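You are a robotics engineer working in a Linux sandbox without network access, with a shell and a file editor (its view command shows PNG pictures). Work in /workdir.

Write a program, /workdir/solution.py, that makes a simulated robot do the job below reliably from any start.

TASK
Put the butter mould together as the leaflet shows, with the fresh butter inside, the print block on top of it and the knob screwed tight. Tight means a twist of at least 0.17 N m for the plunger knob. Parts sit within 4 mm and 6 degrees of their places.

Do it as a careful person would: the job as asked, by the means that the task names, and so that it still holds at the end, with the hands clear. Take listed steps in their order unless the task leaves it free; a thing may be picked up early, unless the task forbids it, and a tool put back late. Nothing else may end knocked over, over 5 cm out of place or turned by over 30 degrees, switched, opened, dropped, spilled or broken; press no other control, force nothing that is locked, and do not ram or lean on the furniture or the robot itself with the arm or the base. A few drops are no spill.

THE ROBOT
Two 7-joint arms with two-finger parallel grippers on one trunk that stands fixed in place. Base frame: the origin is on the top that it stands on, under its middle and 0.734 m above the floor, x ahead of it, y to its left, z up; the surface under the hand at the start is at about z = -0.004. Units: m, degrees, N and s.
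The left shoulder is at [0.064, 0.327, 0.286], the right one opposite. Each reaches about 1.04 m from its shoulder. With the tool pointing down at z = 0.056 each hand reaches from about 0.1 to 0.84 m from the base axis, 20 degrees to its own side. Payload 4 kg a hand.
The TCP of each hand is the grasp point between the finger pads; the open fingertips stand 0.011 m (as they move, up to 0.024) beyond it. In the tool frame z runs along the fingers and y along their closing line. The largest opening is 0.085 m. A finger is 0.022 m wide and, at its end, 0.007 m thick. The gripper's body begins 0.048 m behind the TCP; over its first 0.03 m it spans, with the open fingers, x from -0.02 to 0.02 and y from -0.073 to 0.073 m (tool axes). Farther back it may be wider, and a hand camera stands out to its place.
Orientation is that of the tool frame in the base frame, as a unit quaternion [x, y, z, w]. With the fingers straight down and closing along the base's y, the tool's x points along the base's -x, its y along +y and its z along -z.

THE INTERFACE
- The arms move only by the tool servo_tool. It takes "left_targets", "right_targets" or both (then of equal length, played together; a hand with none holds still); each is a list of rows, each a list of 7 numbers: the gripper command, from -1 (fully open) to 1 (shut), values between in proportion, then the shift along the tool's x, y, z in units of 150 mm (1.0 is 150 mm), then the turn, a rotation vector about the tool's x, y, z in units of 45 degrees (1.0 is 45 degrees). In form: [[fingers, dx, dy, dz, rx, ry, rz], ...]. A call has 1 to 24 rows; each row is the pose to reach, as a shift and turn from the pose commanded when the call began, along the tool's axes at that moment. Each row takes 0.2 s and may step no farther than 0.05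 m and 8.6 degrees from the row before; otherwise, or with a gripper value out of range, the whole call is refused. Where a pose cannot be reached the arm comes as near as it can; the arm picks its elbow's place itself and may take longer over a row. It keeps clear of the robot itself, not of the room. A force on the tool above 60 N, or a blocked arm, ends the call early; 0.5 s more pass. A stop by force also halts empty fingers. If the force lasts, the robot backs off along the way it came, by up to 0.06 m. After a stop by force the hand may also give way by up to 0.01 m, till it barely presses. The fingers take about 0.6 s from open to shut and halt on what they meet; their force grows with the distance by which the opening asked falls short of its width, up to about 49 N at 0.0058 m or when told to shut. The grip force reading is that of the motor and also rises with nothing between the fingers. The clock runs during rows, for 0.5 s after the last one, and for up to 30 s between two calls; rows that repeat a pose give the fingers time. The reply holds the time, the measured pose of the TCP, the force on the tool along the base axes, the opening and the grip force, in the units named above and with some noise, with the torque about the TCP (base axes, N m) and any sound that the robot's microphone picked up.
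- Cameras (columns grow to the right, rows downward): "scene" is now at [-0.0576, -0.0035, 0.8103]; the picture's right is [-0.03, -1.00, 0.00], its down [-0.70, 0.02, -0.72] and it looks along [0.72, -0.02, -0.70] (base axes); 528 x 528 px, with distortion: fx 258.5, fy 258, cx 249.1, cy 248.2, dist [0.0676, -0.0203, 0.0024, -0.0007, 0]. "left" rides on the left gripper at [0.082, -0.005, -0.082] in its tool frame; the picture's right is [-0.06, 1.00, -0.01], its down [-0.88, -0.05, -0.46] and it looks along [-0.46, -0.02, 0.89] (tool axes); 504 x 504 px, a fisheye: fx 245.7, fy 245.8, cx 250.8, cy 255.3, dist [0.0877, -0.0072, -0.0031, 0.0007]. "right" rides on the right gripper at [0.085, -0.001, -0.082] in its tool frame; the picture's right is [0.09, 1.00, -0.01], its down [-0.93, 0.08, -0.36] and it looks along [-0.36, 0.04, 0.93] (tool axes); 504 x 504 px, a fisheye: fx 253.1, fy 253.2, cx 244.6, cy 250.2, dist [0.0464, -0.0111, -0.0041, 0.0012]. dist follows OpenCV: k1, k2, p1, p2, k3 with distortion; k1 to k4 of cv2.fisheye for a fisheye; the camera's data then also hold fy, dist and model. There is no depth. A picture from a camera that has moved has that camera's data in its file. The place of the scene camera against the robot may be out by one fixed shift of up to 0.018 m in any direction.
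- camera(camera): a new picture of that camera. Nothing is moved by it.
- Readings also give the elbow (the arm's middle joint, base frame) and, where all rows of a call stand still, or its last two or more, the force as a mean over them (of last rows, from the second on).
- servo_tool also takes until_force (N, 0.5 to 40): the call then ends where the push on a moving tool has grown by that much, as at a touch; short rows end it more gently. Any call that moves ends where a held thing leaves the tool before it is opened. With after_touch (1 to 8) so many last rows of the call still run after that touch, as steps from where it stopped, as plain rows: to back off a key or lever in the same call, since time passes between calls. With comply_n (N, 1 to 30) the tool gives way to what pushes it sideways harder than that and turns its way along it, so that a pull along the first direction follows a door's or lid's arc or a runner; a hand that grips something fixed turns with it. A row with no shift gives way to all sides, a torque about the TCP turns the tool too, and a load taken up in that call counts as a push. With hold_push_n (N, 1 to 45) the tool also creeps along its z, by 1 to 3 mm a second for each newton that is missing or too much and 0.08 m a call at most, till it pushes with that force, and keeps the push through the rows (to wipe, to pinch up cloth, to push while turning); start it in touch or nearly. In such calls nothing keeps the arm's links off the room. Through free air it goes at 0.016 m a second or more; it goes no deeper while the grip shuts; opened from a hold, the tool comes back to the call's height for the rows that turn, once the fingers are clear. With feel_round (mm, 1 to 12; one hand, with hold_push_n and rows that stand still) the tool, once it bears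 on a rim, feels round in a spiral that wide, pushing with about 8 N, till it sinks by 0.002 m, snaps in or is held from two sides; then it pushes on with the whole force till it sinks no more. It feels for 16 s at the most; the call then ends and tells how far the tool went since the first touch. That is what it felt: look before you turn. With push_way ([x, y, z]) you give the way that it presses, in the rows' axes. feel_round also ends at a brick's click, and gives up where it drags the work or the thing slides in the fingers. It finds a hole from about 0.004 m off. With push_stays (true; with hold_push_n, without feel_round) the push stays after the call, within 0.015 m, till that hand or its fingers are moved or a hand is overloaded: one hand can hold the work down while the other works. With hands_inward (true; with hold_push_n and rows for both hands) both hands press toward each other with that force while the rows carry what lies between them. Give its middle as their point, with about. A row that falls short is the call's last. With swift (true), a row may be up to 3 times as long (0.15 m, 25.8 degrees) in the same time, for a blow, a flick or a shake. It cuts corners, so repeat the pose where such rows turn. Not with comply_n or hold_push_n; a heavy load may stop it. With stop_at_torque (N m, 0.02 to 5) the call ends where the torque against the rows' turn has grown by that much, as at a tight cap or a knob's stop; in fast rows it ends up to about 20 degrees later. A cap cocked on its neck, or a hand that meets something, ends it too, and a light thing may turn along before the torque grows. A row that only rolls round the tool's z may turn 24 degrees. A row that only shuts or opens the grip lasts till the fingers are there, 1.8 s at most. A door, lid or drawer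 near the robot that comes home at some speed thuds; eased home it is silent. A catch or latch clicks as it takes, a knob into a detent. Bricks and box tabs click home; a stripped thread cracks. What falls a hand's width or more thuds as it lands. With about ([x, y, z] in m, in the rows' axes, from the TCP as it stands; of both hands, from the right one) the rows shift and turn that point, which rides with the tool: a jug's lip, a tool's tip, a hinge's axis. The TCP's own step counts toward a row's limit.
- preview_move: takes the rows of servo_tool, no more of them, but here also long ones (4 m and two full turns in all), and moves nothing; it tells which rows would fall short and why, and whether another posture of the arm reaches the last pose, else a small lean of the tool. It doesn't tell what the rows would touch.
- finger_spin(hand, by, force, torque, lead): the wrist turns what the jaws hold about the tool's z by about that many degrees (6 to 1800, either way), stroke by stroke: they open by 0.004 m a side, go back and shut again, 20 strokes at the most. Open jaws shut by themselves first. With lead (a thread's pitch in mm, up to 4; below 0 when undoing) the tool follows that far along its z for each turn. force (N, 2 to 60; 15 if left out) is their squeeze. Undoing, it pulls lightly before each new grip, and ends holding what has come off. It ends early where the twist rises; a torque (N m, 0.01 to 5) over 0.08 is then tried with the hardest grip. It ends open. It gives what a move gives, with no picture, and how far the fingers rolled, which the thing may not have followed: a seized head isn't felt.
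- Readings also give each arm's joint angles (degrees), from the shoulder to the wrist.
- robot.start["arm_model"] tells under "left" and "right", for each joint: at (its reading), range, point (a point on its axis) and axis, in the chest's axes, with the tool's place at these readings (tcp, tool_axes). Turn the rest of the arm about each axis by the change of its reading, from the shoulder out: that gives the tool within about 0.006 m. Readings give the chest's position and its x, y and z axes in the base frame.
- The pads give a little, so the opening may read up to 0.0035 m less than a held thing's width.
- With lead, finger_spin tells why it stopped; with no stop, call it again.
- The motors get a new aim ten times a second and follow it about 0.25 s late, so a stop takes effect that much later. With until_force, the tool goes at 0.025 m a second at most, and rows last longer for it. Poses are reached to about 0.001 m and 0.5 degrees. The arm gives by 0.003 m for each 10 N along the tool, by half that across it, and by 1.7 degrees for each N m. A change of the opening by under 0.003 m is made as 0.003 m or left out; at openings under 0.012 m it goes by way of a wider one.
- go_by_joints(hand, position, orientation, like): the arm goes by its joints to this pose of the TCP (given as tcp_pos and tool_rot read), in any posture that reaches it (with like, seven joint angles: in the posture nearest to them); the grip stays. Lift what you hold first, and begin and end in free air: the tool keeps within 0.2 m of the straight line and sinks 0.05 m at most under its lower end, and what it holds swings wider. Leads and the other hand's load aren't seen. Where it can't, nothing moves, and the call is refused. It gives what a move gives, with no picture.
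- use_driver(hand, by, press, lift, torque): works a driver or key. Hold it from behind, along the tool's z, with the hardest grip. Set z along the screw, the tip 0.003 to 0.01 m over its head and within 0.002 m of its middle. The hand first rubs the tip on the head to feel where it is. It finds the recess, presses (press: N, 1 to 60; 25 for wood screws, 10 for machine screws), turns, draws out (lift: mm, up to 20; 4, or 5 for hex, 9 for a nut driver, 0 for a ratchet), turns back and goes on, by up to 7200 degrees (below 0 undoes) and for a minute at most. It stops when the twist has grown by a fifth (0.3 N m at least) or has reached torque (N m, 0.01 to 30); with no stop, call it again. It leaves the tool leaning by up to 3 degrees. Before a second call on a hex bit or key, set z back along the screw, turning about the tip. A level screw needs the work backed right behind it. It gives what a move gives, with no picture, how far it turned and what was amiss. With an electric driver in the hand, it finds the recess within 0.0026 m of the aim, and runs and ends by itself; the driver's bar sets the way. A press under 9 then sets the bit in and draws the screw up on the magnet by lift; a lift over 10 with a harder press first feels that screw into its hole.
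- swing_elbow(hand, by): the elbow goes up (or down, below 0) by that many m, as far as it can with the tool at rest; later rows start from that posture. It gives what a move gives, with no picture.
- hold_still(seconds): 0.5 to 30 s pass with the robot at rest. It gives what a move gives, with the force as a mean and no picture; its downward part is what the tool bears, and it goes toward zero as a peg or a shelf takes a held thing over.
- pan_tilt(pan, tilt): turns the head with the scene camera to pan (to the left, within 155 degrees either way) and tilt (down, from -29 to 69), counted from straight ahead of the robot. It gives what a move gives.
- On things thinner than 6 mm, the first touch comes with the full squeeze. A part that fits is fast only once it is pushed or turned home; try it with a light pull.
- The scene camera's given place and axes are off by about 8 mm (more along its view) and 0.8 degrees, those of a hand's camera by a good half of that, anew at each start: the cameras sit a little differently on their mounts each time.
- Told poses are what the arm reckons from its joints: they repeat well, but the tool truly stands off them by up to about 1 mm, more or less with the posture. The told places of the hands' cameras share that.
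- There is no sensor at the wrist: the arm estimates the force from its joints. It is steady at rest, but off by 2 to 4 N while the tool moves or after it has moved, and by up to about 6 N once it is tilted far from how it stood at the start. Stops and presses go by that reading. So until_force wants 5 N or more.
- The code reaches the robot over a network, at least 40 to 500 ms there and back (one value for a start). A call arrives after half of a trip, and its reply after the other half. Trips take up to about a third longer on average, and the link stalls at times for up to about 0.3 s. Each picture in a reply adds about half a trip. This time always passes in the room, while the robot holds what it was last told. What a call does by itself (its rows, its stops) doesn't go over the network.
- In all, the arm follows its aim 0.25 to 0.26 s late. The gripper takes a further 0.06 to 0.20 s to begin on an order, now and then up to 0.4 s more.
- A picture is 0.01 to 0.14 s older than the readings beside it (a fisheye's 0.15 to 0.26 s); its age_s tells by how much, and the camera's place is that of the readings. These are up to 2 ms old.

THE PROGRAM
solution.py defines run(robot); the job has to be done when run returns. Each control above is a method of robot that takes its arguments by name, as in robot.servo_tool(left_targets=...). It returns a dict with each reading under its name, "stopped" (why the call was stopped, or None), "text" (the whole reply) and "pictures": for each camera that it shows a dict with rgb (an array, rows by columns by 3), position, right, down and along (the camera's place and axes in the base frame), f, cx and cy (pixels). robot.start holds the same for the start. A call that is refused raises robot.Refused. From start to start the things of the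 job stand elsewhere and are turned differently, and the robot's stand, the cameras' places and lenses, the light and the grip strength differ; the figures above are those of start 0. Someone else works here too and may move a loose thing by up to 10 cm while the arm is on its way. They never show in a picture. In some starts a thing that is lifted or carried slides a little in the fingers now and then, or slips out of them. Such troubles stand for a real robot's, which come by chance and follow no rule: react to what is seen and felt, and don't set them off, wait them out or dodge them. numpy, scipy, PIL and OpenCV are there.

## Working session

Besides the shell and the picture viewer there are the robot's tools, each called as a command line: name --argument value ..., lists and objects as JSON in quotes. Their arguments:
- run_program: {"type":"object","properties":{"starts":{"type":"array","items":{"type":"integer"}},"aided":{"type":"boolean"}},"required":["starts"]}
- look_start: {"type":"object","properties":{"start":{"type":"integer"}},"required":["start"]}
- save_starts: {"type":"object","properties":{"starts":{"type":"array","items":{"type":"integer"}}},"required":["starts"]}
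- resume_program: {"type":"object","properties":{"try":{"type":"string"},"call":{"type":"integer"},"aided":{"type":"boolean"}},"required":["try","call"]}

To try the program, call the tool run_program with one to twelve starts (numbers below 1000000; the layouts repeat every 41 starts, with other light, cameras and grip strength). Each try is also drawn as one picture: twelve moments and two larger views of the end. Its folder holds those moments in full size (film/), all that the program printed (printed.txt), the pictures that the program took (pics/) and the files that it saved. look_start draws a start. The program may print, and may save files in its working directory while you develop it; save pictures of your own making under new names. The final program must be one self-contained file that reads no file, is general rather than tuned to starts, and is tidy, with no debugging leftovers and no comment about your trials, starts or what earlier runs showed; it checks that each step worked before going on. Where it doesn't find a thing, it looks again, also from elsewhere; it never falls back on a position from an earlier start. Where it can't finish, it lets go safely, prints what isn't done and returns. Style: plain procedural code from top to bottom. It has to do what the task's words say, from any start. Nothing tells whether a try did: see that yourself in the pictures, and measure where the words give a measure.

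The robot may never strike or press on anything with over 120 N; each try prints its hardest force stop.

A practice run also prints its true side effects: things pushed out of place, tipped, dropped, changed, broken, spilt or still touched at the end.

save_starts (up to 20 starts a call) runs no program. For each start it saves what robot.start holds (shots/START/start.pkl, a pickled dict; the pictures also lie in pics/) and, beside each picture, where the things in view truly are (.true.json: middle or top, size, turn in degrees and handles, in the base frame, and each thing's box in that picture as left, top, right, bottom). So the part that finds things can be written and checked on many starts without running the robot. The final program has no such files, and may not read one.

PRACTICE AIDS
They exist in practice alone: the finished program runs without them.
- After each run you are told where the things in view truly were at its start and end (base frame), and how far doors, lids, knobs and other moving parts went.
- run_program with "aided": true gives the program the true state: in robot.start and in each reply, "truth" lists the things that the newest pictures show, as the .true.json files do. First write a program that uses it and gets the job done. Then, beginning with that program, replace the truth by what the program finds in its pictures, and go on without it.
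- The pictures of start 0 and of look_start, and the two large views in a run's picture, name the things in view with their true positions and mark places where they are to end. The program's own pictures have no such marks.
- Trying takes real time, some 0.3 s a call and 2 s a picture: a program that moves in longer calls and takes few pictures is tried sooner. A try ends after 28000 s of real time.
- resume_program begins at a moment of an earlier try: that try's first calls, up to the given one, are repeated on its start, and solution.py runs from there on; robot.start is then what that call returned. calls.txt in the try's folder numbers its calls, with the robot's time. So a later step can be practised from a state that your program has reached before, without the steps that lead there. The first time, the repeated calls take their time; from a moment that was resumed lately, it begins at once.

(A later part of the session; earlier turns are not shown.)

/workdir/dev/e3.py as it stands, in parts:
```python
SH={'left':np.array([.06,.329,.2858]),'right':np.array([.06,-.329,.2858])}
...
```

run_program --starts '[2,3,7,9,17,19,27,29,34,38]' --aided true

```text
start 2: the program ran to its end; ended at 126 s after 53 calls; force stops 0; side effects: none; picture: runs/006_start2/film.png
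truly, at the start (base frame, m): mould base middle [0.49, 0.007, 0.019], turned 83.0 degrees; long mould side middle [0.42, -0.25, 0.037], turned 83.0 degrees; short mould end middle [0.53, -0.194, 0.031], turned 83.0 degrees; yoke middle [0.489, -0.268, 0.019], turned -82.0 degrees; long mould side middle [0.483, 0.273, 0.037], turned 83.0 degrees; short mould end middle [0.576, 0.193, 0.031], turned -97.0 degrees; yoke middle [0.549, 0.344, 0.019], turned 4.0 degrees; block of fresh butter middle [0.635, -0.075, 0.024], turned -61.0 degrees; print block middle [0.676, 0.105, 0.024], turned 53.0 degrees; plunger knob middle [0.685, 0.198, 0.022], turned -90.0 degrees; butter mould leaflet middle [0.233, 0.005, 0.125], turned 86.0 degrees; black work board middle [0.548, 0.0, 0.004], turned 83.0 degrees
truly, at the end (base frame, m): mould base middle [0.49, 0.007, 0.019], turned 83.0 degrees; long mould side middle [0.42, -0.25, 0.037], turned 83.0 degrees; short mould end middle [0.53, -0.194, 0.031], turned 83.0 degrees; yoke middle [0.489, -0.268, 0.019], turned -82.0 degrees; long mould side middle [0.483, 0.273, 0.037], turned 83.0 degrees; short mould end middle [0.576, 0.193, 0.031], turned -97.0 degrees; yoke middle [0.549, 0.344, 0.019], turned 4.0 degrees; block of fresh butter middle [0.635, -0.075, 0.024], turned -61.0 degrees; print block middle [0.676, 0.105, 0.024], turned 53.0 degrees; plunger knob middle [0.685, 0.198, 0.022], turned -90.0 degrees; black work board middle [0.548, 0.0, 0.004], turned 83.0 degrees

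start 3: the program ran to its end; ended at 103 s after 53 calls; force stops 0; side effects: none; picture: runs/006_start3/film.png
truly, at the start (base frame, m): mould base middle [0.425, 0.04, 0.026], turned 45.0 degrees; long mould side middle [0.214, -0.115, 0.043], turned 45.0 degrees; short mould end middle [0.333, -0.139, 0.037], turned 45.0 degrees; yoke middle [0.177, -0.05, 0.021], turned 49.0 degrees; long mould side middle [0.582, 0.25, 0.043], turned 45.0 degrees; short mould end middle [0.606, 0.131, 0.037], turned -135.0 degrees; yoke middle [0.78, 0.216, 0.026], turned -118.0 degrees; block of fresh butter middle [0.363, -0.27, 0.031], turned 59.0 degrees; print block middle [0.559, -0.12, 0.031], turned 33.0 degrees; plunger knob middle [0.593, 0.21, 0.029], turned 42.0 degrees; butter mould leaflet middle [0.307, 0.255, 0.133], turned 47.0 degrees; black work board middle [0.466, -0.001, 0.011], turned 45.0 degrees
truly, at the end (base frame, m): mould base middle [0.425, 0.04, 0.026], turned 45.0 degrees; long mould side middle [0.214, -0.115, 0.043], turned 45.0 degrees; short mould end middle [0.333, -0.139, 0.037], turned 45.0 degrees; yoke middle [0.177, -0.05, 0.021], turned 49.0 degrees; long mould side middle [0.582, 0.25, 0.043], turned 45.0 degrees; short mould end middle [0.606, 0.131, 0.037], turned -135.0 degrees; yoke middle [0.78, 0.216, 0.026], turned -118.0 degrees; block of fresh butter middle [0.363, -0.27, 0.031], turned 59.0 degrees; print block middle [0.559, -0.12, 0.031], turned 33.0 degrees; plunger knob middle [0.593, 0.21, 0.029], turned 42.0 degrees; black work board middle [0.466, -0.001, 0.011], turned 45.0 degrees; butter mould leaflet middle [0.307, 0.255, 0.133], turned 47.0 degrees

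start 7: the program ran to its end; ended at 104 s after 53 calls; force stops 0; side effects: none; picture: runs/006_start7/film.png
truly, at the start (base frame, m): mould base middle [0.424, -0.002, 0.022], turned 47.0 degrees; long mould side middle [0.218, -0.167, 0.04], turned 47.0 degrees; short mould end middle [0.338, -0.186, 0.034], turned 47.0 degrees; yoke middle [0.244, -0.284, 0.022], turned 159.0 degrees; long mould side middle [0.573, 0.215, 0.04], turned 47.0 degrees; short mould end middle [0.602, 0.096, 0.034], turned 47.0 degrees; yoke middle [0.651, 0.197, 0.022], turned -1.0 degrees; block of fresh butter middle [0.395, -0.269, 0.027], turned 50.0 degrees; print block middle [0.548, -0.136, 0.027], turned 2.0 degrees; plunger knob middle [0.486, 0.208, 0.026], turned 142.0 degrees; black work board middle [0.466, -0.042, 0.008], turned 47.0 degrees; butter mould leaflet middle [0.242, 0.146, 0.129], turned 47.0 degrees
truly, at the end (base frame, m): mould base middle [0.424, -0.002, 0.022], turned 47.0 degrees; long mould side middle [0.218, -0.167, 0.04], turned 47.0 degrees; short mould end middle [0.338, -0.186, 0.034], turned 47.0 degrees; yoke middle [0.244, -0.284, 0.022], turned 159.0 degrees; long mould side middle [0.573, 0.215, 0.04], turned 47.0 degrees; short mould end middle [0.602, 0.096, 0.034], turned 47.0 degrees; yoke middle [0.651, 0.197, 0.022], turned -1.0 degrees; block of fresh butter middle [0.395, -0.269, 0.027], turned 50.0 degrees; print block middle [0.548, -0.136, 0.027], turned 2.0 degrees; plunger knob middle [0.486, 0.208, 0.026], turned 142.0 degrees; black work board middle [0.466, -0.042, 0.008], turned 47.0 degrees

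start 9: the program ran to its end; ended at 110 s after 53 calls; force stops 0; side effects: none; picture: runs/006_start9/film.png
truly, at the start (base frame, m): mould base middle [0.422, 0.048, 0.024], turned 42.0 degrees; long mould side middle [0.198, -0.098, 0.042], turned 42.0 degrees; short mould end middle [0.318, -0.129, 0.036], turned 42.0 degrees; yoke middle [0.464, -0.191, 0.024], turned 140.0 degrees; long mould side middle [0.594, 0.253, 0.042], turned 42.0 degrees; short mould end middle [0.612, 0.155, 0.036], turned 51.0 degrees; yoke middle [0.702, 0.138, 0.024], turned -135.0 degrees; block of fresh butter middle [0.587, -0.102, 0.029], turned 49.0 degrees; print block middle [0.572, -0.027, 0.029], turned -141.0 degrees; plunger knob middle [0.706, 0.051, 0.027], turned 170.0 degrees; black work board middle [0.461, 0.004, 0.009], turned 42.0 degrees; butter mould leaflet middle [0.259, 0.224, 0.13], turned 40.0 degrees
truly, at the end (base frame, m): mould base middle [0.422, 0.048, 0.024], turned 42.0 degrees; long mould side middle [0.198, -0.098, 0.042], turned 42.0 degrees; short mould end middle [0.318, -0.129, 0.036], turned 42.0 degrees; yoke middle [0.464, -0.191, 0.024], turned 140.0 degrees; long mould side middle [0.594, 0.253, 0.042], turned 42.0 degrees; short mould end middle [0.612, 0.155, 0.036], turned 51.0 degrees; yoke middle [0.702, 0.138, 0.024], turned -135.0 degrees; block of fresh butter middle [0.587, -0.102, 0.029], turned 49.0 degrees; print block middle [0.572, -0.027, 0.029], turned -141.0 degrees; plunger knob middle [0.706, 0.051, 0.027], turned 170.0 degrees; black work board middle [0.461, 0.004, 0.009], turned 42.0 degrees

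start 17: the program ran to its end; ended at 116 s after 53 calls; force stops 0; side effects: none; picture: runs/006_start17/film.png
truly, at the start (base frame, m): mould base middle [0.379, 0.035, 0.018], turned 46.0 degrees; long mould side middle [0.18, -0.12, 0.035], turned 46.0 degrees; short mould end middle [0.295, -0.14, 0.029], turned 46.0 degrees; yoke middle [0.333, -0.248, 0.018], turned -94.0 degrees; long mould side middle [0.524, 0.241, 0.035], turned 46.0 degrees; short mould end middle [0.558, 0.145, 0.029], turned -126.0 degrees; yoke middle [0.621, 0.183, 0.018], turned 50.0 degrees; block of fresh butter middle [0.599, 0.042, 0.023], turned 32.0 degrees; print block middle [0.421, -0.171, 0.023], turned -126.0 degrees; plunger knob middle [0.489, 0.32, 0.01], turned -126.0 degrees; butter mould leaflet middle [0.187, 0.198, 0.126], turned 44.0 degrees; black work board middle [0.419, -0.003, 0.004], turned 46.0 degrees
truly, at the end (base frame, m): mould base middle [0.379, 0.035, 0.018], turned 46.0 degrees; long mould side middle [0.18, -0.12, 0.035], turned 46.0 degrees; short mould end middle [0.295, -0.14, 0.029], turned 46.0 degrees; yoke middle [0.333, -0.248, 0.018], turned -94.0 degrees; long mould side middle [0.524, 0.241, 0.035], turned 46.0 degrees; short mould end middle [0.558, 0.145, 0.029], turned -126.0 degrees; yoke middle [0.621, 0.183, 0.018], turned 50.0 degrees; block of fresh butter middle [0.599, 0.042, 0.023], turned 32.0 degrees; print block middle [0.421, -0.171, 0.023], turned -126.0 degrees; plunger knob middle [0.489, 0.32, 0.01], turned -126.0 degrees; black work board middle [0.419, -0.003, 0.004], turned 46.0 degrees

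start 19: the program crashed; ended at 2 s after 2 calls; force stops 0; side effects: none; picture: runs/006_start19/film.png
truly, at the start (base frame, m): mould base middle [0.489, -0.002, 0.022], turned 93.0 degrees; long mould side middle [0.465, -0.272, 0.039], turned 93.0 degrees; short mould end middle [0.565, -0.197, 0.033], turned 93.0 degrees; yoke middle [0.407, -0.319, 0.016], turned 155.0 degrees; long mould side middle [0.434, 0.262, 0.039], turned 93.0 degrees; short mould end middle [0.542, 0.199, 0.033], turned 92.0 degrees; yoke middle [0.608, 0.314, 0.022], turned -78.0 degrees; block of fresh butter middle [0.675, -0.053, 0.027], turned -165.0 degrees; print block middle [0.706, 0.17, 0.027], turned -86.0 degrees; plunger knob middle [0.682, 0.248, 0.025], turned -31.0 degrees; butter mould leaflet middle [0.246, 0.038, 0.127], turned 97.0 degrees; black work board middle [0.548, 0.001, 0.007], turned 93.0 degrees
truly, at the end (base frame, m): mould base middle [0.489, -0.002, 0.022], turned 93.0 degrees; long mould side middle [0.465, -0.272, 0.039], turned 93.0 degrees; short mould end middle [0.565, -0.197, 0.033], turned 93.0 degrees; yoke middle [0.407, -0.319, 0.016], turned 155.0 degrees; long mould side middle [0.434, 0.262, 0.039], turned 93.0 degrees; short mould end middle [0.542, 0.199, 0.033], turned 92.0 degrees; yoke middle [0.608, 0.314, 0.022], turned -78.0 degrees; block of fresh butter middle [0.675, -0.053, 0.027], turned -165.0 degrees; print block middle [0.706, 0.17, 0.027], turned -86.0 degrees; plunger knob middle [0.682, 0.248, 0.025], turned -31.0 degrees; butter mould leaflet middle [0.246, 0.038, 0.127], turned 97.0 degrees; black work board middle [0.548, 0.001, 0.007], turned 93.0 degrees
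Traceback (most recent call last):
  File "solution.py", line 69, in run
    go('right',P(-.3,-.1,.34),down(ps-90));go('left',P(.3,-.05,.34),down(ps+90))
    ~~^^^^^^^^^^^^^^^^^^^^^^^^^^^^^^^^^^^^
  File "solution.py", line 55, in go
    try: r=joints(h,p,R,[float(x) for x in Q[0]])
                                           ~^^^
IndexError: list index out of range

start 27: the program ran to its end; ended at 115 s after 53 calls; force stops 0; side effects: none; picture: runs/006_start27/film.png
truly, at the start (base frame, m): mould base middle [0.436, 0.047, 0.021], turned 50.0 degrees; long mould side middle [0.236, -0.133, 0.039], turned 50.0 degrees; short mould end middle [0.36, -0.146, 0.033], turned 50.0 degrees; yoke middle [0.38, -0.193, 0.021], turned -124.0 degrees; long mould side middle [0.594, 0.266, 0.039], turned 53.0 degrees; short mould end middle [0.611, 0.132, 0.033], turned -133.0 degrees; yoke middle [0.627, 0.24, 0.021], turned 124.0 degrees; block of fresh butter middle [0.522, -0.092, 0.026], turned -44.0 degrees; print block middle [0.576, -0.015, 0.026], turned 77.0 degrees; plunger knob middle [0.666, 0.11, 0.025], turned -124.0 degrees; black work board middle [0.481, 0.009, 0.006], turned 50.0 degrees; butter mould leaflet middle [0.225, 0.197, 0.127], turned 54.0 degrees
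truly, at the end (base frame, m): mould base middle [0.436, 0.047, 0.021], turned 50.0 degrees; long mould side middle [0.236, -0.133, 0.039], turned 50.0 degrees; short mould end middle [0.36, -0.146, 0.033], turned 50.0 degrees; yoke middle [0.38, -0.193, 0.021], turned -124.0 degrees; long mould side middle [0.594, 0.266, 0.039], turned 53.0 degrees; short mould end middle [0.611, 0.132, 0.033], turned -133.0 degrees; yoke middle [0.627, 0.24, 0.021], turned 124.0 degrees; block of fresh butter middle [0.522, -0.092, 0.026], turned -44.0 degrees; print block middle [0.576, -0.015, 0.026], turned 77.0 degrees; plunger knob middle [0.666, 0.11, 0.025], turned -124.0 degrees; black work board middle [0.481, 0.009, 0.006], turned 50.0 degrees

start 29: the program ran to its end; ended at 111 s after 53 calls; force stops 0; side effects: none; picture: runs/006_start29/film.png
truly, at the start (base frame, m): mould base middle [0.418, 0.052, 0.02], turned 51.0 degrees; long mould side middle [0.219, -0.13, 0.038], turned 51.0 degrees; short mould end middle [0.343, -0.142, 0.032], turned 51.0 degrees; yoke middle [0.304, -0.189, 0.02], turned -94.0 degrees; long mould side middle [0.557, 0.285, 0.038], turned 51.0 degrees; short mould end middle [0.594, 0.166, 0.032], turned -129.0 degrees; yoke middle [0.73, 0.232, 0.02], turned -44.0 degrees; block of fresh butter middle [0.42, -0.219, 0.025], turned 146.0 degrees; print block middle [0.68, 0.043, 0.025], turned -145.0 degrees; plunger knob middle [0.511, 0.308, 0.023], turned -137.0 degrees; butter mould leaflet middle [0.234, 0.233, 0.126], turned 48.0 degrees; black work board middle [0.465, 0.015, 0.005], turned 51.0 degrees
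truly, at the end (base frame, m): mould base middle [0.418, 0.052, 0.02], turned 51.0 degrees; long mould side middle [0.219, -0.13, 0.038], turned 51.0 degrees; short mould end middle [0.343, -0.142, 0.032], turned 51.0 degrees; yoke middle [0.304, -0.189, 0.02], turned -94.0 degrees; long mould side middle [0.557, 0.285, 0.038], turned 51.0 degrees; short mould end middle [0.594, 0.166, 0.032], turned -129.0 degrees; yoke middle [0.73, 0.232, 0.02], turned -44.0 degrees; block of fresh butter middle [0.42, -0.219, 0.025], turned 146.0 degrees; print block middle [0.68, 0.043, 0.025], turned -145.0 degrees; plunger knob middle [0.511, 0.308, 0.023], turned -137.0 degrees; black work board middle [0.465, 0.015, 0.005], turned 51.0 degrees

start 34: the program ran to its end; ended at 109 s after 53 calls; force stops 0; side effects: none; picture: runs/006_start34/film.png
truly, at the start (base frame, m): mould base middle [0.423, -0.007, 0.024], turned 43.0 degrees; long mould side middle [0.205, -0.16, 0.041], turned 43.0 degrees; short mould end middle [0.325, -0.187, 0.035], turned -137.0 degrees; yoke middle [0.199, -0.254, 0.024], turned 169.0 degrees; long mould side middle [0.587, 0.202, 0.041], turned 43.0 degrees; short mould end middle [0.608, 0.081, 0.035], turned -137.0 degrees; yoke middle [0.704, 0.2, 0.024], turned -134.0 degrees; block of fresh butter middle [0.456, -0.226, 0.028], turned -42.0 degrees; print block middle [0.389, -0.292, 0.028], turned -176.0 degrees; plunger knob middle [0.656, 0.079, 0.027], turned 144.0 degrees; butter mould leaflet middle [0.254, 0.159, 0.13], turned 44.0 degrees; black work board middle [0.463, -0.05, 0.009], turned 43.0 degrees
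truly, at the end (base frame, m): mould base middle [0.423, -0.007, 0.024], turned 43.0 degrees; long mould side middle [0.205, -0.16, 0.041], turned 43.0 degrees; short mould end middle [0.325, -0.187, 0.035], turned -137.0 degrees; yoke middle [0.199, -0.254, 0.024], turned 169.0 degrees; long mould side middle [0.587, 0.202, 0.041], turned 43.0 degrees; short mould end middle [0.608, 0.081, 0.035], turned -137.0 degrees; yoke middle [0.704, 0.2, 0.024], turned -134.0 degrees; block of fresh butter middle [0.456, -0.226, 0.028], turned -42.0 degrees; print block middle [0.389, -0.292, 0.028], turned -176.0 degrees; plunger knob middle [0.656, 0.079, 0.027], turned 144.0 degrees; black work board middle [0.463, -0.05, 0.009], turned 43.0 degrees

start 38: the program ran to its end; ended at 100 s after 53 calls; force stops 0; side effects: none; picture: runs/006_start38/film.png
truly, at the start (base frame, m): mould base middle [0.452, 0.061, 0.022], turned 47.0 degrees; long mould side middle [0.251, -0.098, 0.039], turned 47.0 degrees; short mould end middle [0.368, -0.118, 0.033], turned 47.0 degrees; yoke middle [0.431, -0.197, 0.022], turned -111.0 degrees; long mould side middle [0.597, 0.271, 0.039], turned 47.0 degrees; short mould end middle [0.624, 0.156, 0.033], turned -133.0 degrees; yoke middle [0.575, 0.293, 0.022], turned 138.0 degrees; block of fresh butter middle [0.588, 0.037, 0.027], turned 66.0 degrees; print block middle [0.53, -0.14, 0.027], turned -104.0 degrees; plunger knob middle [0.737, 0.077, 0.025], turned -119.0 degrees; butter mould leaflet middle [0.266, 0.218, 0.129], turned 44.0 degrees; black work board middle [0.493, 0.022, 0.008], turned 47.0 degrees
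truly, at the end (base frame, m): mould base middle [0.452, 0.061, 0.022], turned 47.0 degrees; long mould side middle [0.251, -0.098, 0.039], turned 47.0 degrees; short mould end middle [0.368, -0.118, 0.033], turned 47.0 degrees; yoke middle [0.431, -0.197, 0.022], turned -111.0 degrees; long mould side middle [0.597, 0.271, 0.039], turned 47.0 degrees; short mould end middle [0.624, 0.156, 0.033], turned -133.0 degrees; yoke middle [0.575, 0.293, 0.022], turned 138.0 degrees; block of fresh butter middle [0.588, 0.037, 0.027], turned 66.0 degrees; print block middle [0.53, -0.14, 0.027], turned -104.0 degrees; plunger knob middle [0.737, 0.077, 0.025], turned -119.0 degrees; black work board middle [0.493, 0.022, 0.008], turned 47.0 degrees
```

```bash
cd /workdir; df -h . | tail -1; du -sh runs; cat > dev/t.py <<'E'
import pickle,cv2,numpy as np,glob
ims=[]
for s in (2,3,7,9,17,19,27,29,34,38):
    L=pickle.load(open(glob.glob(f'runs/006_start{s}/log.pkl')[0],'rb'))
    for i in(1,9):
        im=cv2.resize(L[i]['pictures'][L[i]['cam']]['rgb'][40:400],None,fx=.8,fy=.8,interpolation=cv2.INTER_AREA);cv2.putText(im,f"{s}",(5,20),0,0.6,(255,0,255),2);ims.append(im)
cv2.imwrite('view/m.png',np.vstack([np.hstack(ims[i:i+4]) for i in range(0,20,4)])[:,:,::-1])
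E
python3 dev/t.py
```

```text
/dev/vda        252G  1.9G   80G   3% /
314M	runsTraceback (most recent call last):
  File "/workdir/dev/t.py", line 4, in <module>
    L=pickle.load(open(glob.glob(f'runs/006_start{s}/log.pkl')[0],'rb'))
                       ~~~~~~~~~~~~~~~~~~~~~~~~~~~~~~~~~~~~~~~^^^
IndexError: list index out of range
```

View /workdir/view/m.png

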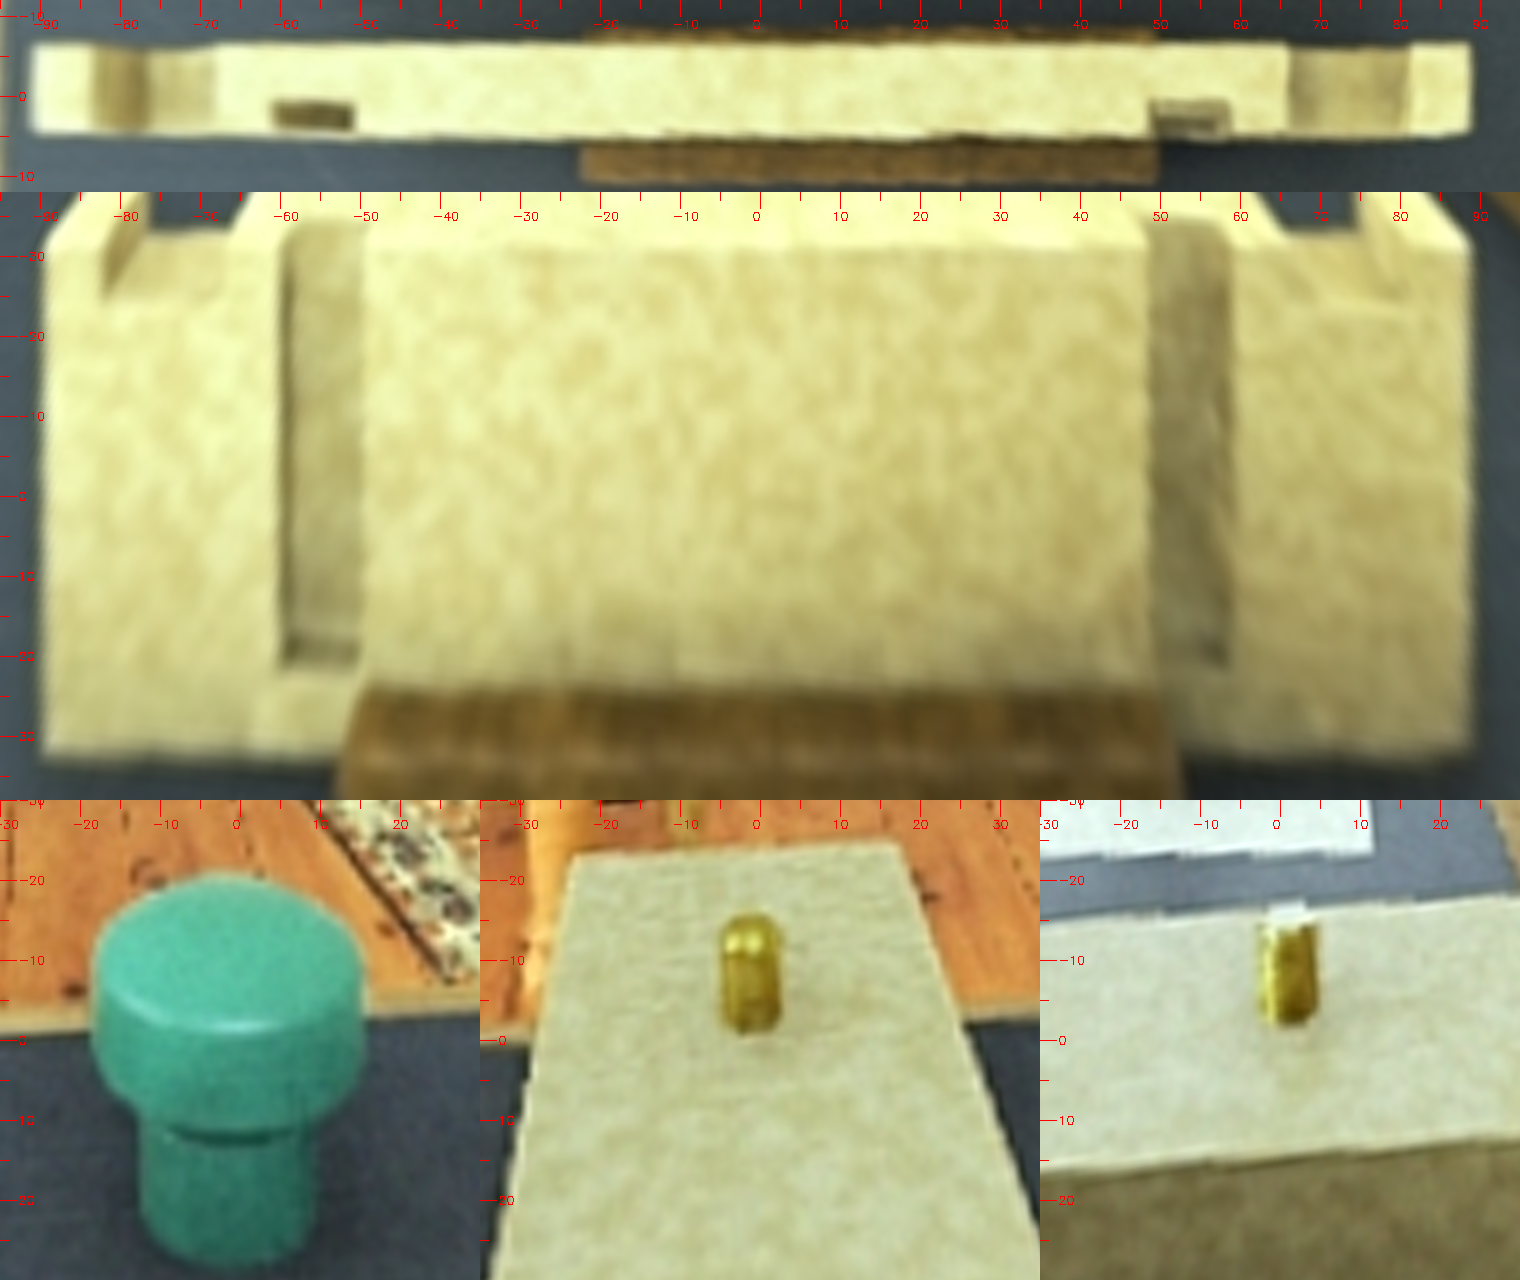

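```bash
cd /workdir; sed -i 's/17,19,27/17,4,27/; s/006_start/00[56]_start/' dev/t.py; python3 dev/t.py
```

```text
(no output)
```

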